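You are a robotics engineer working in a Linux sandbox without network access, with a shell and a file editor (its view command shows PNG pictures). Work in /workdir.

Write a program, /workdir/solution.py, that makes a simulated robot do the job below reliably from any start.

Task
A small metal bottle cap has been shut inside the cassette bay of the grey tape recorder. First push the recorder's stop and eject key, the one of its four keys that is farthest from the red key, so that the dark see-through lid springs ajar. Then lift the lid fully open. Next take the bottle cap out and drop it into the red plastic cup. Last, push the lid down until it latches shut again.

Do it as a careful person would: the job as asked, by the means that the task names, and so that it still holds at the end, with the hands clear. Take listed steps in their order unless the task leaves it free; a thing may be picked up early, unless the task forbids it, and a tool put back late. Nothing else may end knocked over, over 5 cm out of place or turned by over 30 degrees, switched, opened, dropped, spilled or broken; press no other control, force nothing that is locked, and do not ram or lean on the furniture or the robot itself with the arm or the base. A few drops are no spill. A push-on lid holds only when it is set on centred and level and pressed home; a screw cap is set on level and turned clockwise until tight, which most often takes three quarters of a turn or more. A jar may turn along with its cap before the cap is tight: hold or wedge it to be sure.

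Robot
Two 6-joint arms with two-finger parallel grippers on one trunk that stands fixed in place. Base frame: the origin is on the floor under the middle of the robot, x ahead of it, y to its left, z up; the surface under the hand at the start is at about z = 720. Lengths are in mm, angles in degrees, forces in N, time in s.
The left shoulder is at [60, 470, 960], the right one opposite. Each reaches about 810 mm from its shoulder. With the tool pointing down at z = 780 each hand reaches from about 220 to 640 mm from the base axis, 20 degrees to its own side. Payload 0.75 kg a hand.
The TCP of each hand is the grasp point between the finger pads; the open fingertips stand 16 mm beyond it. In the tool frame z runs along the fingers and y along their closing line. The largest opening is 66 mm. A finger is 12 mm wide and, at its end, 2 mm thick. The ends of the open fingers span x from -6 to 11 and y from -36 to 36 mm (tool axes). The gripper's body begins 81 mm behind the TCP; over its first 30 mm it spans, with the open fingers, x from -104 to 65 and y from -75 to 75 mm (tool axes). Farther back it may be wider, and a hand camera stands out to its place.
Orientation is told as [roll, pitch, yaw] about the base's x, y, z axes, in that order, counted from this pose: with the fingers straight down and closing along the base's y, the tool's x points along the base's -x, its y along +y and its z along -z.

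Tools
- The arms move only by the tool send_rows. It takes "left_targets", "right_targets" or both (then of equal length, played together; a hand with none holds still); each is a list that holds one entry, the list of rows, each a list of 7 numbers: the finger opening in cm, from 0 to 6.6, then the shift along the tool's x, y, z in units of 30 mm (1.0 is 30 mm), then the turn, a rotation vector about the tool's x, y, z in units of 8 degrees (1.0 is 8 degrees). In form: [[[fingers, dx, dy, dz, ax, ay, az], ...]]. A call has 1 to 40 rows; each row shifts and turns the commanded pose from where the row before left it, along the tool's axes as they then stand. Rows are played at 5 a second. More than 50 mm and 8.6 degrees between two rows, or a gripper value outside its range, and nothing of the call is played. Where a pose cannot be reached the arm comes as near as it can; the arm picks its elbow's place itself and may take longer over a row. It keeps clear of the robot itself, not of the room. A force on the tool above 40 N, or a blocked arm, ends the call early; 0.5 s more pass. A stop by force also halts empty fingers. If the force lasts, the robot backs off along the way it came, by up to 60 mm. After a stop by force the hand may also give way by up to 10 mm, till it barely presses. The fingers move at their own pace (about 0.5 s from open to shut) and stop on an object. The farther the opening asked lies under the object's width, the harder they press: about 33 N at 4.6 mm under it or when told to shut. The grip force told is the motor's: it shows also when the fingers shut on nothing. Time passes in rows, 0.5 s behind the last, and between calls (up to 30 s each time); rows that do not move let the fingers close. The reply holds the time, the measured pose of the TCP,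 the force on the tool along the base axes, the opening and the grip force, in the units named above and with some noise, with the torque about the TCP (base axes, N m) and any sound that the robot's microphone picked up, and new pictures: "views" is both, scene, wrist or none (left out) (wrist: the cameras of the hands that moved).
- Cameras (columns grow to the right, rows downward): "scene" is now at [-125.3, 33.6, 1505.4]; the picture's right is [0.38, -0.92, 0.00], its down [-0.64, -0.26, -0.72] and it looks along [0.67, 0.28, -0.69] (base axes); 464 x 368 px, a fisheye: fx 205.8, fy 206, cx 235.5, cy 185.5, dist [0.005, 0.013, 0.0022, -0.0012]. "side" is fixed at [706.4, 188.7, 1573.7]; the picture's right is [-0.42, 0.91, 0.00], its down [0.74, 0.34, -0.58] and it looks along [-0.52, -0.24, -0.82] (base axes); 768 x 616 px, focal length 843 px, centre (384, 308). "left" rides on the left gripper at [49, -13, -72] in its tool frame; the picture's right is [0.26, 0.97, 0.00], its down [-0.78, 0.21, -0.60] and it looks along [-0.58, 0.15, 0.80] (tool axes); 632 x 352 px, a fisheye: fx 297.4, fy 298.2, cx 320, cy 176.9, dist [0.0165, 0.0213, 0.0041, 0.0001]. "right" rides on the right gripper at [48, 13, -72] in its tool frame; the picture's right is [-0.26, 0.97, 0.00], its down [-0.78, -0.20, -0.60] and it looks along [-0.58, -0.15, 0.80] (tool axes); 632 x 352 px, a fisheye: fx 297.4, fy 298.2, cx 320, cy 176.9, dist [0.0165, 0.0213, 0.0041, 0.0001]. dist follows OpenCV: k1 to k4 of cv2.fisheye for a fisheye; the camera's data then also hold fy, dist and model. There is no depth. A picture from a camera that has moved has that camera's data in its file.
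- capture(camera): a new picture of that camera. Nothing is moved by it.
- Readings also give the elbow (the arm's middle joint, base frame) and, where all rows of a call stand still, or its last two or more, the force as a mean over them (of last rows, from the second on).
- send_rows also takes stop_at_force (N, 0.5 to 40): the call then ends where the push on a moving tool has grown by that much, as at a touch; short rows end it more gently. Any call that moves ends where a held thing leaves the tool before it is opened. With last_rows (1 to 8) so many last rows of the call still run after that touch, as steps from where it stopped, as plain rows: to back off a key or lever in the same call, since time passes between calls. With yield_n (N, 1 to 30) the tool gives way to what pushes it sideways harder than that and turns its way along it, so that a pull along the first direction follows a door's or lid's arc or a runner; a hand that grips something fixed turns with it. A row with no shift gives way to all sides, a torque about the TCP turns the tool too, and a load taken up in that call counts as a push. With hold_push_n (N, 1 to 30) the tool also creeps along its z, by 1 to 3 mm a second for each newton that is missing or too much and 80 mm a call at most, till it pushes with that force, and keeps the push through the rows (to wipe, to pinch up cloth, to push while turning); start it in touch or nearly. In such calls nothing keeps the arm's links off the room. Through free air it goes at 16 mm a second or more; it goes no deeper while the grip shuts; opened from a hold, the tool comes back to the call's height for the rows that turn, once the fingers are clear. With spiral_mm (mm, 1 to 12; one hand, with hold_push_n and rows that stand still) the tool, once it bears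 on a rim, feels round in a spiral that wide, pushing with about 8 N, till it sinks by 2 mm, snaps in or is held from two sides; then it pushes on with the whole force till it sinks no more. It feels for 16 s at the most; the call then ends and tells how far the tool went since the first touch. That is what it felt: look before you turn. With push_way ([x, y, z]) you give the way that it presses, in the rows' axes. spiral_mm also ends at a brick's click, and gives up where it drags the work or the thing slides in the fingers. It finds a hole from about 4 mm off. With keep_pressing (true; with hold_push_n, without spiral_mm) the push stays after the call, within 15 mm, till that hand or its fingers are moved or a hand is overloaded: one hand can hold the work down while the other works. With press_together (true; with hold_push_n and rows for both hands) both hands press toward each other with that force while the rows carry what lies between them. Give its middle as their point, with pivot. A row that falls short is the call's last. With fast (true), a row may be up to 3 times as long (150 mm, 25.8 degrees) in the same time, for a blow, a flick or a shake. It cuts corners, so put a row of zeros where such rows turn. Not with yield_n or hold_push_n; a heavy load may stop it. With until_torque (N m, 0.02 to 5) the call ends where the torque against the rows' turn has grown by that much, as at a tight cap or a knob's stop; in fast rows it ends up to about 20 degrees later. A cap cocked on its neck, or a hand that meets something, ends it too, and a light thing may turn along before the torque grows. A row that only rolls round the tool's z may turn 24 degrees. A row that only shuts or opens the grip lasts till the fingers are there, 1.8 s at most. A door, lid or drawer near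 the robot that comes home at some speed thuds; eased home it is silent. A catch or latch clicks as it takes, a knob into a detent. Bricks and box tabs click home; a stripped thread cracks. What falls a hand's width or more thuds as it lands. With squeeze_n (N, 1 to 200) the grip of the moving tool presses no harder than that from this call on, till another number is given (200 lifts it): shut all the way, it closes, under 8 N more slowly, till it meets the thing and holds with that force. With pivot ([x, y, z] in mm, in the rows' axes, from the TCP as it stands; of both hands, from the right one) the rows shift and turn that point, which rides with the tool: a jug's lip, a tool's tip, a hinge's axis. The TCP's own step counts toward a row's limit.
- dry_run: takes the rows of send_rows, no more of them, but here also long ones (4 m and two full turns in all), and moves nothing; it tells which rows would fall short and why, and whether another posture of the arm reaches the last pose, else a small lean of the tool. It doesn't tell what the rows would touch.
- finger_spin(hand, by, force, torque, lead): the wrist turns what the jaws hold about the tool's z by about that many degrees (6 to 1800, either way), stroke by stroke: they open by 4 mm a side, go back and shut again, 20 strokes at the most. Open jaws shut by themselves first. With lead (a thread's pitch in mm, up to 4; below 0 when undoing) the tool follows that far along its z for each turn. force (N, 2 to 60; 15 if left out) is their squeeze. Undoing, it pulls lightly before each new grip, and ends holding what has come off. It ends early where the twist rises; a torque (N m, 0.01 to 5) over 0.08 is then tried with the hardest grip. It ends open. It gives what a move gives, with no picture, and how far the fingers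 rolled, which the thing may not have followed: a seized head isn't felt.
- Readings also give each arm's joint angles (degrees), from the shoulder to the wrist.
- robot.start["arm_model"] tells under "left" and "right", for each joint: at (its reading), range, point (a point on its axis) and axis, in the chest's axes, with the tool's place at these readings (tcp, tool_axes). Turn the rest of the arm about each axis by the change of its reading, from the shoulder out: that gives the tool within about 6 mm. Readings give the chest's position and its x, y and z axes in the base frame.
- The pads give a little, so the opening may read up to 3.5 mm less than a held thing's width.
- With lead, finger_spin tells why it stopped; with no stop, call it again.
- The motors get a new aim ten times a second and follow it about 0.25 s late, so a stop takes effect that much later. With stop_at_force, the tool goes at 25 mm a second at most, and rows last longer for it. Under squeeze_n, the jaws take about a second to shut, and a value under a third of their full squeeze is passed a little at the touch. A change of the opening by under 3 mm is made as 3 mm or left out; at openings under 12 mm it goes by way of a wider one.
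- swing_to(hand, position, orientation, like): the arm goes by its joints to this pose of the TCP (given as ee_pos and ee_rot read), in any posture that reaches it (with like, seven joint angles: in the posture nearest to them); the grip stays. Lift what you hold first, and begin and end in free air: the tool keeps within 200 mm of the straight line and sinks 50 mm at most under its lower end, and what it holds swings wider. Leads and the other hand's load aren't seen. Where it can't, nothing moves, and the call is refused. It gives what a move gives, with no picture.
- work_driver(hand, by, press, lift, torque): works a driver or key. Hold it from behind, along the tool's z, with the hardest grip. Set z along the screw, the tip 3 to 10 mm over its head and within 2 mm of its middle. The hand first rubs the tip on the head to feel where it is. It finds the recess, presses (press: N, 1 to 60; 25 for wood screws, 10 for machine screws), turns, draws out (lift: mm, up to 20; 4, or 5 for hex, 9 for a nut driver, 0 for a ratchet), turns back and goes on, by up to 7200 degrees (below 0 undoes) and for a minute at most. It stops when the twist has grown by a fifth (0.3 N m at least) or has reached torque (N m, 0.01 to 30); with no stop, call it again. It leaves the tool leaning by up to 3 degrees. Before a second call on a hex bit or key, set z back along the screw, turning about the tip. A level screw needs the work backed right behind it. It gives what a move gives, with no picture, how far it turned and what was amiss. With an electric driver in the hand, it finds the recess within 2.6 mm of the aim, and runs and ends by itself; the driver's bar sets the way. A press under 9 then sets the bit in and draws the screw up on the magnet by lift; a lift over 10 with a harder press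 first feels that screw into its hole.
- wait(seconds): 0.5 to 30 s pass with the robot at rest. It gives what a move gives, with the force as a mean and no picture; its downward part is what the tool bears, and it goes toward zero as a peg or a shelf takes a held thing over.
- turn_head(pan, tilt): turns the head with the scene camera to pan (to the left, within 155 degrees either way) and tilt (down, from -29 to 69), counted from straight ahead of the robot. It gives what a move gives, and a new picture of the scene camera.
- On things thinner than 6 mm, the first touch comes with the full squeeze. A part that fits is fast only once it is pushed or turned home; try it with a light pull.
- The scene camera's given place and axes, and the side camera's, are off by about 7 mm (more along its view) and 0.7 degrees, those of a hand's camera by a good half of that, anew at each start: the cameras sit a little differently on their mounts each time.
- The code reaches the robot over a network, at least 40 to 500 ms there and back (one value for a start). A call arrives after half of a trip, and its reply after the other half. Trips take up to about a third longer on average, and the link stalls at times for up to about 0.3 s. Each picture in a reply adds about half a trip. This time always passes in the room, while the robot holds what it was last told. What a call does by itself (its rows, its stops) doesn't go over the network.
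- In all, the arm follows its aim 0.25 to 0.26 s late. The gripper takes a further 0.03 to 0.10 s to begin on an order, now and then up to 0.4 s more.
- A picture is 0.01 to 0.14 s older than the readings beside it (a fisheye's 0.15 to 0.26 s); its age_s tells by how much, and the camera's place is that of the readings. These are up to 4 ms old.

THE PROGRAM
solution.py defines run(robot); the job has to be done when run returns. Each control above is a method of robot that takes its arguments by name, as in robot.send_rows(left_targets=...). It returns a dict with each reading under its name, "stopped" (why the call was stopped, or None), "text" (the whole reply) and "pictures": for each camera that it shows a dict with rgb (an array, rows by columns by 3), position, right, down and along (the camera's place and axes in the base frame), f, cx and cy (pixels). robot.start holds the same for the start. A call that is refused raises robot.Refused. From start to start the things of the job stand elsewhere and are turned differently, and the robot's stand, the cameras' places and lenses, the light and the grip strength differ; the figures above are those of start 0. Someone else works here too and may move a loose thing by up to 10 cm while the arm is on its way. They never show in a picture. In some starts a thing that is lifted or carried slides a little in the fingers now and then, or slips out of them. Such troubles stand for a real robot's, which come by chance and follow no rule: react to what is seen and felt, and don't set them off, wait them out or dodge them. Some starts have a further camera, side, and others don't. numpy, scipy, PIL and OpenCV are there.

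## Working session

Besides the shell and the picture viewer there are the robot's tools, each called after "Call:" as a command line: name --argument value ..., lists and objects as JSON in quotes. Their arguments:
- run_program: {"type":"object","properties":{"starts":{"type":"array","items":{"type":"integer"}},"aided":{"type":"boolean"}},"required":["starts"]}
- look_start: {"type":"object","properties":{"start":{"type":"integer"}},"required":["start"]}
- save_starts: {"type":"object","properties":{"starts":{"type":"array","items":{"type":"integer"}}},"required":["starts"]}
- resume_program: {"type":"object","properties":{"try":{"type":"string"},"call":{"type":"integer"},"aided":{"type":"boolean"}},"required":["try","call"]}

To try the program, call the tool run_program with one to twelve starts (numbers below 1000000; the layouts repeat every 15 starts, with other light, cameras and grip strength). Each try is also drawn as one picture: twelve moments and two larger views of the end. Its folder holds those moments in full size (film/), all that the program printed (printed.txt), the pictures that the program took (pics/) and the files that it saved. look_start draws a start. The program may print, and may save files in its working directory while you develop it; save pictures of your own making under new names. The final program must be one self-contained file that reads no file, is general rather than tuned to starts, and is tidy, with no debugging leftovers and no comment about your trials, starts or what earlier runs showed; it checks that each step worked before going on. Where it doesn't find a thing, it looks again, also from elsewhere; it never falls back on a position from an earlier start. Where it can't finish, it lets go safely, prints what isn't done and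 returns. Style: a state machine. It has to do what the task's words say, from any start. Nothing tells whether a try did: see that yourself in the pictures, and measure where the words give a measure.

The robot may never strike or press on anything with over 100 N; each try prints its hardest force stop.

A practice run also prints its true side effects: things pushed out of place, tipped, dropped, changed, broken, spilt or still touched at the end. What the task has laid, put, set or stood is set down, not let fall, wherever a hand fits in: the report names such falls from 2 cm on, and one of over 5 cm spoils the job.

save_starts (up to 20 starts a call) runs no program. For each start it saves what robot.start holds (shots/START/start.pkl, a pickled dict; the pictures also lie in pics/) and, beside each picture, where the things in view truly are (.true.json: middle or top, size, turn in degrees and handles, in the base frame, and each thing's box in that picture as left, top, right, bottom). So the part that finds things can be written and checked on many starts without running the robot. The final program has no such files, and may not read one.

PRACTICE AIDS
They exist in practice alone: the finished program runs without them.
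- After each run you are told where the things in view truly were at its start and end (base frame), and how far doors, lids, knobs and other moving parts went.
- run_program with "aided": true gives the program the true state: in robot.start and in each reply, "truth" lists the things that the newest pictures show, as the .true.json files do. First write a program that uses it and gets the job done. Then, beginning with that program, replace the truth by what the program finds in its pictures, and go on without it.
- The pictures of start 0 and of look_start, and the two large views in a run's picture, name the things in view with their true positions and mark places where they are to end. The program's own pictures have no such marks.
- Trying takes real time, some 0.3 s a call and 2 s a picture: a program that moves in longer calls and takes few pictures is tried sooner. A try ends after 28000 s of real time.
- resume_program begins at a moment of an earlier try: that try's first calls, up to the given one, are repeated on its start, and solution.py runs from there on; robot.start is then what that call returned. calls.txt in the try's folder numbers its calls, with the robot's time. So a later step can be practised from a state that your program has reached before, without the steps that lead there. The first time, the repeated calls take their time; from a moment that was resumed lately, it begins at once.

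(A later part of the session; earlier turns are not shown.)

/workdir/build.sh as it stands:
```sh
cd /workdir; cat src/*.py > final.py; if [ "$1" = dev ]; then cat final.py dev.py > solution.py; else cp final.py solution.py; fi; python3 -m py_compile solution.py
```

```bash
cd /workdir && sed -n 800,1180p solution.py
```

```text
            size = np.ptp(picture.pixels(camera.inverse()(hull + guess)), axis=0).mean()
            if not (0.75 if near is None else 0.5) < np.ptp(pixels, axis=0).mean() / size < 1.4:
                continue
            extent = (extremes * normals).sum(1) - 0.3
            foot, outline, error = self.fit_round(thing, normals[clear], extent[clear], guess, spread)
            error /= 0.6 + 0.03 * size
            share = cv2.contourArea(np.float32(pixels)) / cv2.contourArea(cv2.convexHull(np.float32(outline)))
            if error < 1 and (near is not None or share > 0.7):
                found.append((error + 10 / clear.sum(), foot))
        return [foot for _, foot in sorted(found, key=lambda item: item[0])]

    def support(self, place):
        """Height of what a small thing would lie on at this place."""
        local = self.frame().inverse()(place)[:2]
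        for (low, high), depth in ((Recorder.BAY, -Recorder.BAY_FLOOR), (Recorder.CASE, 0)):
            if np.all((local > np.add(low[:2], -2)) & (local < np.add(high[:2], 2))):
                return self.values[2] - depth
        return self.table

    def in_bay(self, foot):
        return self.table < self.support(foot) < self.values[2]

    def contrast(self, foot):
        """How much a cap-sized patch at this place differs in colour from what lies on nearly all sides of it."""
        picture, view = self.picture, self.camera().inverse()
        inner, outer = (picture.sample(picture.planes, picture.pixels(view(foot + circle(radius, 3)))[None])[0]
                        for radius in (7, 23))
        return np.percentile(np.linalg.norm(outer - np.median(inner, axis=0), axis=1), 20)

    def find_caps(self):
        """Feet of what looks like a bottle cap in the bay, on the recorder or on the table, the likeliest first."""
        levels, found = self.values[2] + np.array([Recorder.BAY_FLOOR, 0, -Recorder.HEIGHT]), []
        for look, level in itertools.product(CAP_LOOKS, levels):
            for foot in self.find_round(look, level, 3):
                foot[2] = level
                steep = unit(self.camera().place - foot)[2] > 0.5
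                if (steep and abs(self.support(foot) - level) < 1 and self.contrast(foot) > 0.18
                        and all(np.linalg.norm(foot - other) > 15 for other in found)):
                    found.append(foot)
        return found

    def find_rim(self, foot, spread):
        """The foot of an upturned cap near this place, by the edge of its rim, as a list of one or none."""
        view, rim = self.camera().inverse(), circle(CAP_RIM, CAP.height, 96)

        def edges(values):
            rise = CAP_RIM * np.sin(np.radians(np.hypot(*values[3:])))
            pose = view * Pose(values[:3] + UP * rise, turn([*values[3:], 0]))
            return pose(rim), unit(np.cross(UP, rim)) @ pose.axes.T

        fit = EdgeFitter(self.picture, edges, [*foot, 0, 0], np.diag(np.square([5, 5, spread, 16, 16]))).solve(8, 200)
        return [fit.values[:3]] if fit.quality > 0.5 and fit.seen > 40 else []

    def find_cap_again(self, foot, reach, level=None):
        """The cap's foot from the latest picture, within reach of where it was; None if it is not there."""
        height = np.zeros(len(self.values))
        height[[2, 7]] = 1, -1
        spread = 1.5 + np.sqrt(height @ self.covariance @ height) if level is None else 1
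        level = self.support(foot) if level is None else level
        feet = self.find_round(CAP, level, spread, near=foot) or self.find_rim([*foot[:2], level], spread)
        return next((found for found in feet if np.linalg.norm(found - foot) < reach), None)

    def sight(self):
        """A function that tells what share of some points the camera would show from a pose of the hand."""
        covered = Fingers.mask(self.picture, self.mount, self.arm.width, self.arm.holding)

        def share(hand, points):
            return self.picture.shows(self.picture.pixels((hand * self.mount).inverse()(points)), covered).mean()

        return share

    def clutter(self, foot):
        """A function that tells how far points lie from the black and the white things around a cap on the table."""
        if self.support(foot) > self.table:
            return lambda points: np.inf
        picture, view = self.picture, self.camera().inverse()
        smooth, cap = cv2.GaussianBlur(picture.rgb, (0, 0), 1), self.region(foot + CAP.hull * 1.3)
        ground = np.percentile(smooth.max(-1)[self.region(foot + circle(45, 0)) & ~cap], 65)
        odd = (smooth.max(-1) < 0.4 * ground) | (smooth.min(-1) > max(1.3 * ground, 170))
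        odd = cv2.morphologyEx(np.uint8(odd & ~cap & ~picture.hidden), cv2.MORPH_OPEN, np.ones((3, 3)))
        distance = cv2.distanceTransform(1 - odd, cv2.DIST_L2, 3) - cv2.distanceTransform(odd, cv2.DIST_L2, 3)

        def gap(points):
            points = view(points[points[:, 2] < foot[2] + CLUTTER_HEIGHT])
            pixels = picture.pixels(points)
            gaps = picture.sample(distance, pixels[None])[0] * np.linalg.norm(points, axis=1) / picture.focal[0]
            return gaps[picture.shows(pixels)].min(initial=np.inf)

        return gap

    def note_bottle(self):
        for foot in self.find_round(BOTTLE_LID, self.table + BOTTLE_HEIGHT - BOTTLE_LID.height, 3)[:1]:
            self.bottle = np.r_[foot[:2], self.table]

    def note_cup(self):
        """Update the cup's place from the latest picture; False if it is not seen."""
        feet = [] if self.cup is None else self.find_round(CUP, self.table, 6, near=self.cup)
        feet = feet or self.find_round(CUP, self.table, 15)
        self.cup = np.r_[feet[0][:2], self.table] if feet else None
        return bool(feet)

    def cup_evenness(self):
        """How evenly red the cup's floor is: near 1 when it is bare, far less when something lies on it."""
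        floor = self.region(self.cup + circle(CUP.foot_radius - 6, 8))
        floor &= self.region(self.cup + circle(CUP.top_radius - 5, CUP.height))
        if floor.sum() < 100:
            return 1.0
        least, most = np.percentile(redness(cv2.GaussianBlur(self.picture.rgb, (0, 0), 1.2))[floor], [3, 90])
        return least / most


# ---------------------------------------------------------------- room for the hand

def box_gap(points, low, high):
    """Least distance from the points to a box; below zero when one is inside."""
    beyond = np.maximum(np.subtract(low, points), np.subtract(points, high))
    return (np.linalg.norm(np.maximum(beyond, 0), axis=1) + np.minimum(beyond.max(1), 0)).min(initial=np.inf)


def cone_gap(points, foot, foot_radius, top_radius, height):
    up = points[:, 2] - foot[2]
    out = np.linalg.norm((points - foot)[:, :2], axis=1) - np.interp(up, (0, height), (foot_radius, top_radius))
    return box_gap(np.c_[out, up], (-2 * top_radius, -height), (0, height))


@lru_cache
def hand_points(*openings):
    """Points on the edges of the fingers at these openings, and on the gripper's body, in the tool's axes."""
    lines = [line for opening, part, side in itertools.product(openings, Fingers.PARTS, (-1, 1))
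             for line in itertools.combinations(Fingers.opened(part, opening, side), 2)]
    body = [line for box in Fingers.BODY for line in box_lines(*box)]
    points = np.vstack([*map(Fingers.tips, openings), line_points(lines, 2.5)[0], line_points(body, 6)[0]])
    cells = np.round(points / np.where(points[:, 2:] > -12, 1.5, 5))
    return points[np.unique(np.c_[cells, points[:, 2] > -12], axis=0, return_index=True)[1]]


def tall_gap(world, points):
    """Least distance from the points to the things that stand up: the lid, the cup and the bottle."""
    on_lid = (world.frame() * Recorder.lid_pose(world.lid)).inverse()(points)
    cones = [(world.cup, CUP.foot_radius + 3, CUP.top_radius + 3, CUP.height),
             (world.bottle, BOTTLE_RADIUS + 5, BOTTLE_RADIUS + 5, BOTTLE_HEIGHT)]
    return min([box_gap(on_lid, *box) for box in (Recorder.PLATE, Recorder.TAB)]
               + [cone_gap(points, *cone) for cone in cones if cone[0] is not None])


def air_gap(world, points):
    """Least distance from the points to the tall things and to the height that the low ones stay under."""
    return min(tall_gap(world, points), points[:, 2].min() - world.table - 65)


def case_gap(world, points):
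    """Least distance from the points to the recorder's case and bay; the keys get a wider berth."""
    points = world.frame().inverse()(points)
    points = points[points[:, 2] < 25]
    return min([box_gap(points, *box) - 4 for box in Recorder.KEYS]
               + [box_gap(points, *box) for box in Recorder.SOLIDS])


# ---------------------------------------------------------------- planning

def easiest(world, choices, poses):
    """The first choice that stretches the arm in none of its poses, else the one that stretches it least."""
    elbows = [min(world.arm.elbow(*map(world.told_pose, poses(choice))), Arm.EASY_ELBOW) for choice in choices]
    if max(elbows) == 0:
        raise OutOfReach
    return choices[int(np.argmax(elbows))]


def best_reachable(world, plans, shifts=()):
    """Of (merit, pose, plan) the best plan that the arm reaches, also when shifted, and without stretching; or None."""
    best, choice = -np.inf, None
    for merit, pose, plan in sorted(plans, key=lambda item: -item[0]):
        if merit <= best:
            break
        pose = world.told_pose(pose)
        elbow = world.arm.elbow(pose, *map(pose.shifted, shifts))
        merit -= 0.15 * max(Arm.EASY_ELBOW - elbow, 0)
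        if elbow > 28 and merit > best:
            best, choice = merit, plan
    return choice


def raised(world, pose, height):
    """The pose at least this high above the table, drawn in as far as the arm's reach asks."""
    lift, inward = world.table + height - pose.place[2], -heading(world.arm.toward(pose.place))
    if lift <= 0:
        return pose
    return easiest(world, [pose.shifted(UP * lift + inward * pull) for pull in range(0, 180, 15)], lambda pose: [pose])


def plan_route(world, goal):
    """Joint angles that lead to the goal by the lowest way that keeps clear of the things on the table."""
    arm, start, points, routes = world.arm, world.hand(), hand_points(66), []
    enough = min(18, air_gap(world, start(points)) - 3, air_gap(world, goal(points)) - 3)
    for height in (0, 170, 210, 250, 300):
        poses = [raised(world, start, height), raised(world, goal, height), goal]
        path = arm.joint_path(*(world.told_pose(pose) for pose in poses if pose is not start))
        routes.append((min(air_gap(world, world.true_pose(arm.forward(angles)[0])(points)) for angles in path), path))
        if routes[-1][0] > enough:
            break
    return max(routes, key=lambda route: route[0])[1]


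def postures(world, tip, veers=(0,)):
    """Poses with the fingertips at a place, leaning about away from the shoulder, and the effort that each takes."""
    toward, now = world.arm.toward(tip), world.hand()
    spin = (azimuth_of(now.axes[:, 1]) - world.arm.toward(now.place) + 90) % 360 - 180
    for lean, veer, turned in itertools.product(range(10, 66, 5), veers, [*range(-160, -59, 20), *range(60, 161, 20)]):
        effort = 0.02 * (abs(lean - 30) + abs(veer)) + 0.01 * abs(turned - spin)
        yield hand_at(tip, lean, toward + veer, toward + turned), effort


def plan_view(world, place, height, radius):
    """A pose with the camera above a place, or as near to that as the arm comes, that shows the area around it."""
    area = place + np.vstack([circle(radius * share, 0, 12) for share in (0.2, 0.6, 1)])
    share, inward, plans = world.sight(), -heading(world.arm.toward(place)), []
    for (pose, effort), pull in itertools.product(postures(world, place), (0, 0.1, 0.2, 0.35, 0.5, 0.8)):
        pose = pose.shifted(place + (UP + inward * pull) * height - (pose * world.mount).place)
        plans.append((10 * share(pose, area) - 8 * pull - effort, pose, pose))
    points = hand_points(66)
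    plans = sorted(plans, key=lambda item: -item[0])[:600]
    return best_reachable(world, [plan for plan in plans if air_gap(world, plan[1](points)) > 15])


def plan_release(world):
    """A pose with the fingertips just over the cup, room around the hand and the cup's rim in view."""
    rim, share, points, plans = world.cup + circle(CUP.top_radius, CUP.height), world.sight(), hand_points(50), []
    for pose, effort in postures(world, world.cup + UP * (CUP.height + 15), range(-90, 91, 30)):
        room = air_gap(world, pose(points[points[:, 2] < -20]))
        seen = min(share(pose.shifted(UP * lift), rim) for lift in (20, 55))
        if room > 6:
            plans.append((min(room, 22) / 2 + 10 * min(seen, 0.7) - effort, pose, pose))
    return best_reachable(world, plans, [UP * 55])


@dataclass
class Grasp:
    """A way to set the fingers down at the cap, and the room that it leaves around the hand.

    The offset leads from the cap's foot to where the hand is aimed: between the fingers, or at the finger on one side.
    """
    opening: float
    offset: tuple = (0, 0, 0)
    side: int = 0
    lean: float = 0.0
    yaw: float = 0.0
    room: float = 6.0

    def pose(self, foot):
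        """The lower corners of the fingers on the level of the aim and near it."""
        ahead, up = np.clip(self.lean / 6, -3, 3), 4.8 * abs(np.sin(np.radians(self.lean)))
        shift = turn(UP * self.yaw) @ [ahead, self.side * self.opening / 2, up]
        return hand_at(foot + self.offset + shift, self.lean, self.yaw, self.yaw)

    def likeness(self, other):
        return np.exp(-(np.hypot(self.lean - other.lean, self.yaw - other.yaw) / 25) ** 2)


PINCH, PRESS = Grasp(42), Grasp(0, UP * CAP.height)


def plan_grasp(world, foot, kind, clutter, misses=(), step=5, way=()):
    """The grasp of this kind with the most room around the hand, above the foot and along a way, or None.

    Grasps like those that have missed count for less.
    """
    points = hand_points(kind.opening) if way else hand_points(kind.opening, 30)
    plans, shifts = [], [UP * lift for lift in (0, 20, 45, 80)] + list(way)
    best_lean, lean_cost = (25, 0.04) if world.in_bay(foot) else (10, 0.15)
    for lean, yaw in itertools.product(range(-35, 41, step), range(-180, 180, step)):
        grasp = replace(kind, lean=lean, yaw=yaw)
        pose = grasp.pose(foot)
        for hand in (pose(points) + shift for shift in shifts):
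            grasp.room = min(grasp.room, tall_gap(world, hand) / 2 - 2, case_gap(world, hand[hand[:, 2] > foot[2] + 3]))
            if grasp.room < -1:
                break
        else:
            grasp.room = min(grasp.room, max(clutter(pose(points)) / 2, -0.9))
            trust = np.prod([1 - 0.3 * grasp.likeness(miss) for miss in misses])
            plans.append(((grasp.room + 2) * trust - lean_cost * abs(lean - best_lean), pose, grasp))
    return best_reachable(world, plans, [UP * 80, *way])


def slide_test(world, foot, clutter, size):
    """A function that tells whether a disc of this radius has room at some shift from the cap's place."""
    disc = foot + np.vstack([circle(radius, CAP.height, 36) for radius in np.arange(size, 0, -2)])

    def gap(shift):
        return min(case_gap(world, disc + shift), tall_gap(world, disc + shift), clutter(disc + shift), 0)

    least = max(gap(0) - 0.1, -1.5)
    return lambda shift: gap(shift) > least and world.support(foot + shift) == world.support(foot)


def free_ways(free, cell=3, cells=22):
    """The shortest ways along which the cap can slide, by the grid cell that each ends in, the nearest first."""
    ways, ends = {(0, 0): []}, [(0, 0)]
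    for x, y in ends:
        for end in itertools.product((x, x - 1, x + 1), (y, y - 1, y + 1)):
            shift = np.array([*end, 0]) * cell
            if end not in ways and len(ways[x, y]) < cells and free(shift):
                ways[end] = ways[x, y] + [shift]
                ends.append(end)
    return ways


def plan_drag(world, foot, clutter, misses):
    """A way to press on the cap, and shifts that lead it to where it can be grasped with room to spare; or None."""
    best, choice = -2.0, None
    for (x, y), way in free_ways(slide_test(world, foot, clutter, CAP.top_radius)).items():
        cost = 0.1 * len(way)
        if len(way) < 3 or x % 3 or y % 3 or 2.5 - cost < best:
            continue
        grasp = plan_grasp(world, foot + way[-1], PINCH, clutter, step=15)
        if grasp and grasp.room > max(best + cost, 0.5):
            press = plan_grasp(world, foot, PRESS, clutter, misses, way=way[2::3])
            if press and min(grasp.room, press.room) - cost > best:
                best, choice = min(grasp.room, press.room) - cost, (press, way)
    return choice


def plan_push(world, foot, clutter, misses):
    """A way to set one fingertip behind the cap, and shifts that push it toward the roomy part of the bay; or None."""
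    def beside_cap(points):
        return 2 * cone_gap(points, foot, CAP_RIM, CAP_RIM, CAP.height)

    free = slide_test(world, foot, clutter, CAP.foot_radius - 1)
    goal, plans = world.frame()(Recorder.ROOMY_SPOT) - foot, []
    for ahead in map(heading, range(0, 360, 10)):
        length = len(list(itertools.takewhile(free, np.outer(range(1, 22), ahead))))
        gain = np.linalg.norm(goal) - np.linalg.norm(goal - ahead * length)
        for back, side in itertools.product((20, 23, 26), (-1, 1)) if length >= 8 and gain > -3 else ():
            way = list(np.linspace(0, ahead * (length + back - 19), 4)[1:])
            push = plan_grasp(world, foot, Grasp(50, -ahead * back, side), beside_cap, misses, 10, way)
            if push and push.room > -0.8:
                plans.append((min(push.room, 2) + gain / 5, (push, way)))
    return max(plans, key=lambda plan: plan[0])[1] if plans else None


# ---------------------------------------------------------------- the job

class Retry(Exception):
    """A step did not go as it should; the hand backs off and the scene is looked at anew."""


class Job:
    """The state machine: each state is a method that returns the next one."""
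    PARKED = np.array([330, -330, 1090])
    RECORDER_SURVEYS = [(380, -130), (330, 0), (380, -300), (480, -130), (260, -200), (400, -450)]
    WORK_AREA = np.array([390.0, 80.0, 0.0])
    SPIRAL = [heading(azimuth) * radius for radius, step in ((0, 360), (130, 60), (270, 45))
              for azimuth in range(0, 360, step)]
    ANY_LID = [0, 12, 30, 50, 70, 85, 99]
    LATCHED, LOWERED, NEARLY_OPEN, FULLY_OPEN = 4.5, 20.0, 94.0, 99.3
    TAB_OPENING = 62.0
    VISITS, MISSES = 14, 4

    def __init__(self, robot):
        self.robot, self.arm, self.idle = robot, Arm(robot, "left"), Arm(robot, "right")
        self.world = World(robot, self.arm)
        self.cap = self.grasp = self.slide = self.taken_at = None
        self.lid_opened = self.lid_in_way = self.bottle_sought = False
        self.carrying = self.cap_out = self.cap_in_cup = self.cap_given_up = False
        self.misses, self.failed_hands = [], []

    # ---- moves and looks that the states share

    def check_move(self, done):
        if self.carrying:
            self.cap, self.carrying = self.world.hand().place, self.arm.holding
            if not self.carrying:
                raise Retry("the cap has left the fingers")
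        if not done:
            raise Retry("a move was stopped")

    def go(self, *poses, **options):
        self.check_move(self.arm.move(*map(self.world.told_pose, poses), **options))

    def travel(self, pose):
        self.check_move(self.arm.follow(plan_route(self.world, pose), hold=2))
```

```bash
cd /workdir && sed -n 1180,1580p solution.py
```

```text
    def rise(self, height):
        """Lift the hand to a height above the table, straight up until it is clear of the recorder."""
        world = self.world
        lift = world.table + 110 - world.hand().place[2]
        if lift > 0:
            self.go(world.hand().shifted(UP * lift), step=12, free=False, hold=0)
        if world.hand().place[2] < world.table + height:
            self.travel(raised(world, world.hand(), height))

    def watch(self, lid_angles=None):
        self.world.capture()
        if not (self.world.track_lid(lid_angles, 4) if lid_angles else self.world.track()):
            raise Retry("the recorder is not where it was")

    def approach(self, target, distances):
        """Come toward a target in stages, correcting the aim from a picture at each."""
        for distance in distances:
            self.go(target(distance), step=np.clip(distance / 5, 3, 20), hold=2)
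            self.watch()

    def press(self, pose, depths):
        """Press straight down, a little harder each time, until something clicks."""
        for depth in depths:
            self.go(pose.shifted(UP * -depth), step=3, free=False)
            if "click" in self.arm.heard:
                return

    def look_down(self, place, height, radius):
        """Take a picture of the table around a place; False if the camera cannot be brought there."""
        pose = plan_view(self.world, np.r_[place[:2], self.world.table], height, radius)
        if pose:
            self.travel(pose)
            self.world.capture()
            self.world.track()
            self.world.note_bottle()
        return bool(pose)

    def look_at_lid(self):
        self.travel(self.world.frame() * hand_at([-70, -10, 190]))
        self.watch(self.ANY_LID)

    def look_into_bay(self):
        self.travel(self.world.frame() * hand_at([20, -25, 130], 15, 100, 110))
        self.watch()

    def look_into_cup(self):
        """Whether the cap is seen in the cup."""
        for height in (250, 290):
            if self.look_down(self.world.cup, height, 55):
                if not self.world.note_cup():
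                    raise Retry("the cup is not where it was")
                if self.world.cup_evenness() < 0.5:
                    return True
        return False

    def spot_cap(self, hints):
        """Whether the latest picture shows the cap; outside the bay, two pictures have to agree on it."""
        feet = self.world.find_caps()
        for foot in feet:
            if self.world.in_bay(foot) or any(np.linalg.norm((foot - hint)[:2]) < 30 for hint in hints):
                self.cap, self.cap_out = foot, not self.world.in_bay(foot)
                return True
        hints.extend(feet)
        return any(self.look_down(foot, 260, 70) and self.spot_cap(hints) for foot in feet)

    def come_over_cap(self, heights):
        """Come down toward the cap in stages, correcting the aim from a picture at each; the pose that is aimed at."""
        world = self.world

        def pose(height):
            return self.grasp.pose(self.cap).shifted(UP * height - heading(self.arm.toward(self.cap)))

        self.arm.opening = self.grasp.opening
        self.travel(raised(world, pose(80), 170))
        self.go(pose(80), hold=0)
        for height in heights:
            self.go(pose(height), step=np.clip(height / 4, 3, 20), hold=2, free=height > 10)
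            if world.hand().place[2] - pose(height).place[2] > 5:
                raise Retry("something is in the way of the fingers")
            world.capture()
            recorder_seen = world.track()
            foot = world.find_cap_again(self.cap, 5 + height / 3)
            if foot is not None:
                self.cap = foot
            elif world.in_view(self.cap + CAP.hull) > 0.7:
                if world.contrast(self.cap) < 0.12 or (height > 20 and not recorder_seen):
                    raise Retry("the cap is not where it was")
        return pose(0)

    def touch_down(self, aim):
        """Lower the hand past a pose until it stays behind; the last pose that it was sent to."""
        for depth in np.arange(1.5, 12, 2.5):
            pose = aim.shifted(UP * -depth)
            self.go(pose, step=3, free=False, hold=2)
            if self.world.hand().place[2] - pose.place[2] > 2.8:
                break
        return pose

    def straddle_cap(self, aim):
        """Set the fingertips down beside the cap, anew while the picture shows them off; whether it shows the cap."""
        world, yaw = self.world, self.grasp.yaw
        for tries_left in (2, 1, 0):
            self.touch_down(aim)
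            world.capture()
            hand = world.hand()
            foot = world.find_cap_again(self.cap, 14, level=hand(Fingers.tips(self.arm.width))[:, 2].min() - 1)
            off = np.zeros(3) if foot is None else (self.grasp.pose(foot).place - hand.place) * [1, 1, 0]
            if not tries_left or (abs(off @ heading(yaw)) < 2 and abs(off @ heading(yaw + 90)) < 3.5):
                return foot is not None
            aim = aim.shifted(off)
            self.go(hand.shifted(UP * 5), aim.shifted(UP * 6), step=3, free=False)

    def at_lid(self, angle, radius, above, lean):
        point = Recorder.lid_pose(angle)([radius, 0, above])
        return self.world.frame() * hand_at(point, max(lean, 10 + 0.45 * angle))

    def push_lid(self, angle, latch):
        """Swing the lid down to an angle with the shut fingertips, and press it home if it is to latch."""
        world = self.world
        self.arm.opening = 66
        self.look_at_lid()
        lean = easiest(world, range(10, 46, 5), lambda lean: [self.at_lid(0, 68, above, lean) for above in (0, 60)])
        self.arm.opening = 0
        behind = self.at_lid(world.lid, 68, 30, lean)
        self.go(behind.shifted(UP * 70), behind, step=12)
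        self.go(*[self.at_lid(part, 68, 4, lean) for part in np.linspace(world.lid, angle, 20)], step=8, free=False)
        if latch:
            self.press(self.at_lid(0, 68, 4, lean), (0, 5, 10, 15, 20, 26))
        self.go(self.at_lid(0 if latch else angle, 68, 60, lean), step=10)
        self.arm.opening = 66
        self.go(world.frame() * hand_at([-10, 0, 130], 10), hold=3)
        self.watch([0, 12, 30])

    def next_step(self):
        world = self.world
        if self.cap_in_cup or self.cap_given_up:
            step = self.close_lid if world.lid > self.LATCHED else self.finish
        elif world.cup is None:
            return self.find_cup
        elif self.carrying:
            return self.drop_cap
        elif self.lid_in_way:
            step = self.lower_lid
        elif self.cap_out or (self.lid_opened and world.lid > self.NEARLY_OPEN):
            return self.find_cap
        else:
            step = self.open_lid if world.lid > self.LATCHED else self.press_key
        return step if self.arm.side == "right" else self.change_hands

    def other_hand(self):
        """This hand finds no way to the cap: the other one is to try, till each has failed twice."""
        self.failed_hands.append(self.arm)
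        self.misses = []
        self.cap_given_up = len(self.failed_hands) >= 4
        return self.next_step() if self.cap_given_up else self.change_hands

    # ---- states

    def change_hands(self):
        self.arm.opening = 66
        self.travel(hand_at(self.PARKED * self.arm.mirror))
        self.arm, self.idle = self.idle, self.arm
        self.world.use(self.arm)
        self.arm.settle()
        return self.get_bearings

    def get_bearings(self):
        """Calibrate the camera, against other backgrounds if need be, and take a look at the recorder."""
        self.arm.opening = 66
        for place in self.RECORDER_SURVEYS:
            if not self.world.calibrated:
                self.travel(hand_at([*place, 1010] * self.arm.mirror))
                self.world.calibrate()
        if self.arm.side == "right":
            return self.find_recorder
        self.look_down(self.world.frame()([0, 100, 0]), 350, 130)
        return self.next_step()

    def find_recorder(self):
        world = self.world
        for place in self.RECORDER_SURVEYS:
            self.travel(hand_at([*place, 1010]))
            world.capture()
            if world.search():
                self.look_at_lid()
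                return self.next_step()
        raise Retry("the recorder is not to be seen")

    def find_cup(self):
        for offset in self.SPIRAL:
            if self.look_down(self.WORK_AREA + offset, 430, 170) and self.world.note_cup():
                return self.next_step()
        raise Retry("the cup is not to be seen")

    def find_bottle(self):
        """The bottle is tall enough to meet the wrist: see whether it stands near the cap."""
        self.bottle_sought = True
        for offset in self.SPIRAL[:7]:
            if self.look_down(self.cap + offset, 430, 170) and self.world.bottle is not None:
                break
        return self.find_cap

    def press_key(self):
        world = self.world
        self.travel(world.frame() * hand_at([-40, 10, 150], 10, 30, 15))
        self.watch()
        toward = self.arm.toward(world.frame()(Recorder.EJECT_KEY)) + 10

        def pose(distance, lean):
            tip = world.frame()(Recorder.EJECT_KEY) + UP * (2 + distance)
            return hand_at(tip + heading(toward) * (4 - 0.5 * max(distance - 15, 0)), lean, toward, toward)

        lean = easiest(world, range(24, 49, 4), lambda lean: [pose(-10, lean), pose(15, lean)])
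        self.approach(lambda distance: pose(distance, lean), [75])
        self.arm.grip(0)
        self.approach(lambda distance: pose(distance, lean), [40, 15])
        self.press(pose(0, lean), (5, 9, 13, 17))
        self.go(pose(15, lean), pose(75, lean), step=10)
        self.arm.opening = self.TAB_OPENING
        self.go(world.frame() * hand_at([-10, 0, 130], 10), hold=2)
        self.watch([0, 12])
        return self.next_step()

    def open_lid(self):
        """Pull the lid up by its tab; a pull that begins near the lid's stop is sure to reach it."""
        world, began_near_stop = self.world, self.world.lid > self.NEARLY_OPEN
        lean = easiest(world, range(10, 46, 5), lambda lean: [self.at_lid(12, 84, above, lean) for above in (6, 60)])

        def at_tab(distance, angle=None):
            return self.at_lid(world.lid if angle is None else angle, 84.2, 6.5 + distance, lean)

        self.arm.opening = self.TAB_OPENING
        self.travel(at_tab(55).shifted(UP * 50 - heading(0) * 20))
        self.approach(at_tab, [55, 28, 12])
        self.go(at_tab(0), step=3)
        self.arm.grip(0, squeeze=8)
        try:
            if not 35 < self.arm.width < 45:
                raise Retry("the fingers missed the lid's tab")
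            self.go(*[at_tab(0, angle) for angle in np.arange(104, world.lid, -4)[::-1]], step=8, free=False)
        finally:
            self.arm.grip(self.TAB_OPENING)
        self.go(at_tab(25, 100), at_tab(25, 100).shifted(UP * 55), step=10)
        self.look_at_lid()
        self.lid_opened = began_near_stop or world.lid > self.FULLY_OPEN
        return self.next_step()

    def find_cap(self):
        """Look for the cap in the bay, then where it was last, in the cup, and ever farther around."""
        world, hints = self.world, []
        self.arm.opening = 66
        if self.arm.side == "right" and not self.cap_out:
            self.look_into_bay()
            if self.spot_cap(hints):
                return self.plan_pick
        bay = world.frame()(np.mean(Recorder.BAY, axis=0))
        last = bay if self.cap is None else self.cap
        for index, offset in enumerate(self.SPIRAL):
            if self.look_down(last + offset, 350, 130) and self.spot_cap(hints):
                return self.plan_pick
            if index == 0 and self.taken_at:
                self.cap_in_cup = self.look_into_cup()
                if self.cap_in_cup:
                    return self.next_step()
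                if self.spot_cap(hints) or (self.look_down(bay, 280, 70) and self.spot_cap(hints)):
                    return self.plan_pick
        return self.other_hand()

    def plan_pick(self):
        """Choose the hand and the grasp; where there is too little room, make some first."""
        world, cap = self.world, self.cap
        nearer = min(self.arm, self.idle, key=lambda arm: np.linalg.norm(arm.shoulder - cap))
        if nearer is self.idle and nearer not in self.failed_hands:
            return self.change_hands
        if self.cap_out and world.bottle is None and not self.bottle_sought:
            return self.find_bottle
        misses = [grasp for foot, grasp in self.misses if np.linalg.norm(foot - cap) < 8]
        if len(misses) >= self.MISSES:
            return self.other_hand()
        clutter = world.clutter(cap)
        self.grasp = plan_grasp(world, cap, PINCH, clutter, misses)
        room = self.grasp.room if self.grasp else -2
        if self.cap_out and room < 2 and world.lid > 2 * self.LOWERED:
            freer = plan_grasp(world.with_lid(self.LOWERED), cap, PINCH, clutter, misses)
            self.lid_in_way = bool(freer) and freer.room > room + 1
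            if self.lid_in_way:
                return self.next_step()
        if room < len(misses) - 1 and not (self.slide and self.grasp):
            plan = (plan_push if world.in_bay(cap) else plan_drag)(world, cap, clutter, misses)
            if plan:
                self.grasp, self.slide = plan
                return self.slide_cap
        return self.take_cap if self.grasp else self.other_hand()

    def lower_lid(self):
        self.push_lid(self.LOWERED, latch=False)
        self.lid_in_way = False
        return self.next_step()

    def slide_cap(self):
        """Slide the cap to where there is room; the bay's floor holds a cap that is pressed, so there it is pushed."""
        self.misses.append((self.cap, self.grasp))
        down = self.touch_down(self.come_over_cap((40, 21, 9)))
        if self.grasp.side:
            down = down.shifted(UP * (self.world.hand().place[2] - down.place[2]))
        for shift in self.slide:
            self.go(down.shifted(shift), step=3, free=False, hold=2)
            if np.linalg.norm((down.place + shift - self.world.hand().place)[:2]) > 7:
                break
        self.cap = self.cap + shift
        self.rise(170)
        return self.find_cap

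    def take_cap(self):
        self.misses.append((self.cap, self.grasp))
        self.slide = None
        aim = self.come_over_cap((45, 26, 13, 6))
        cap_seen = self.straddle_cap(aim)
        self.arm.grip(0, squeeze=6)
        if cap_seen and self.arm.width > 31:  # tips that bear on the ground need more force to slide
            self.arm.grip(0, squeeze=14)
            self.arm.grip(0, squeeze=6)
        if not 24 < self.arm.width < 31:
            self.arm.grip(PINCH.opening)
            raise Retry("the fingers missed the cap")
        self.carrying, self.taken_at = True, aim
        self.go(aim.shifted(UP * 20), step=5, free=False, hold=0)
        self.go(aim.shifted(UP * 80), step=15, hold=0)
        self.misses, self.failed_hands = [], []
        return self.next_step()

    def drop_cap(self):
        world = self.world
        release = plan_release(world)
        if not release:
            raise OutOfReach
        self.travel(release.shifted(UP * 55))
        for height in (20, 0):
            aim = world.cup
            world.capture()
            if not world.note_cup():
                raise Retry("the cup is not where it was")
            if np.linalg.norm(world.cup - aim) > 35:
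                return self.drop_cap
            release = release.shifted(world.cup - aim)
            self.go(release.shifted(UP * height), step=8, hold=2)
        self.arm.grip(50)
        self.carrying = False
        self.arm.opening = 66
        self.go(release.shifted(UP * 55), step=10)
        return self.check_cup

    def check_cup(self):
        self.cap_in_cup = self.look_into_cup()
        return self.next_step()

    def close_lid(self):
        self.push_lid(12, latch=True)
        return self.next_step()

    def back_off(self):
        if not self.carrying:
            self.arm.grip(max(self.arm.opening, 30))
        self.rise(260)
        self.arm.settle()
        return self.next_step() if self.carrying else self.get_bearings

    def give_up(self):
        """Set a held cap down where it was taken, and open the fingers."""
        if self.carrying:
            self.travel(raised(self.world, self.taken_at.shifted(UP * 80), 170))
            self.go(self.taken_at.shifted(UP * 80), self.taken_at.shifted(UP * 5), step=8, free=False)
            self.carrying = False
        self.arm.grip(max(self.arm.opening, PINCH.opening))
        return self.finish

    def finish(self):
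        self.rise(260)
        return None

    def run(self):
        state, visits = self.change_hands, Counter()
        while state:
            visits[state] += 1
            ending = visits[self.give_up] > 0
            if visits[state] > self.VISITS and not ending:
                state = self.give_up
                continue
            try:
                state = state()
            except (Retry, OutOfReach, self.robot.Refused) as trouble:
                print(f"{state.__name__}: {str(trouble) or 'out of reach'}")
                state = None if ending else self.back_off
        left = [text for text, done in (("the cap is not in the cup", self.cap_in_cup),
                                        ("the lid is not latched", self.world.lid <= self.LATCHED)) if not done]
        print(f"Not done: {' and '.join(left)}." if left else "Done: the cap is in the cup and the lid is latched.")


def run(robot):
    Job(robot).run()
```

```bash
cd /workdir && grep -n "if self.grasp.side:" src/*.py && sed -i 's/        if self.grasp.side:$/        if self.grasp.side:  # a pushing finger skims the floor instead of bearing on it/' src/*.py && sh build.sh && grep -n "if self.grasp.side" solution.py && python3 -m py_compile solution.py && python3 -m pyflakes solution.py 2>/dev/null; awk 'length>120' solution.py | wc -l; grep -n "truth\|open(\|pickle\|imwrite" solution.py; cp solution.py final_v2.py; md5sum solution.py
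```

```text
src/g_job.py:348:        if self.grasp.side:
1484:        if self.grasp.side:  # a pushing finger skims the floor instead of bearing on it
0
f645a94c8bde1ed79ccb026824f26715  solution.py
```

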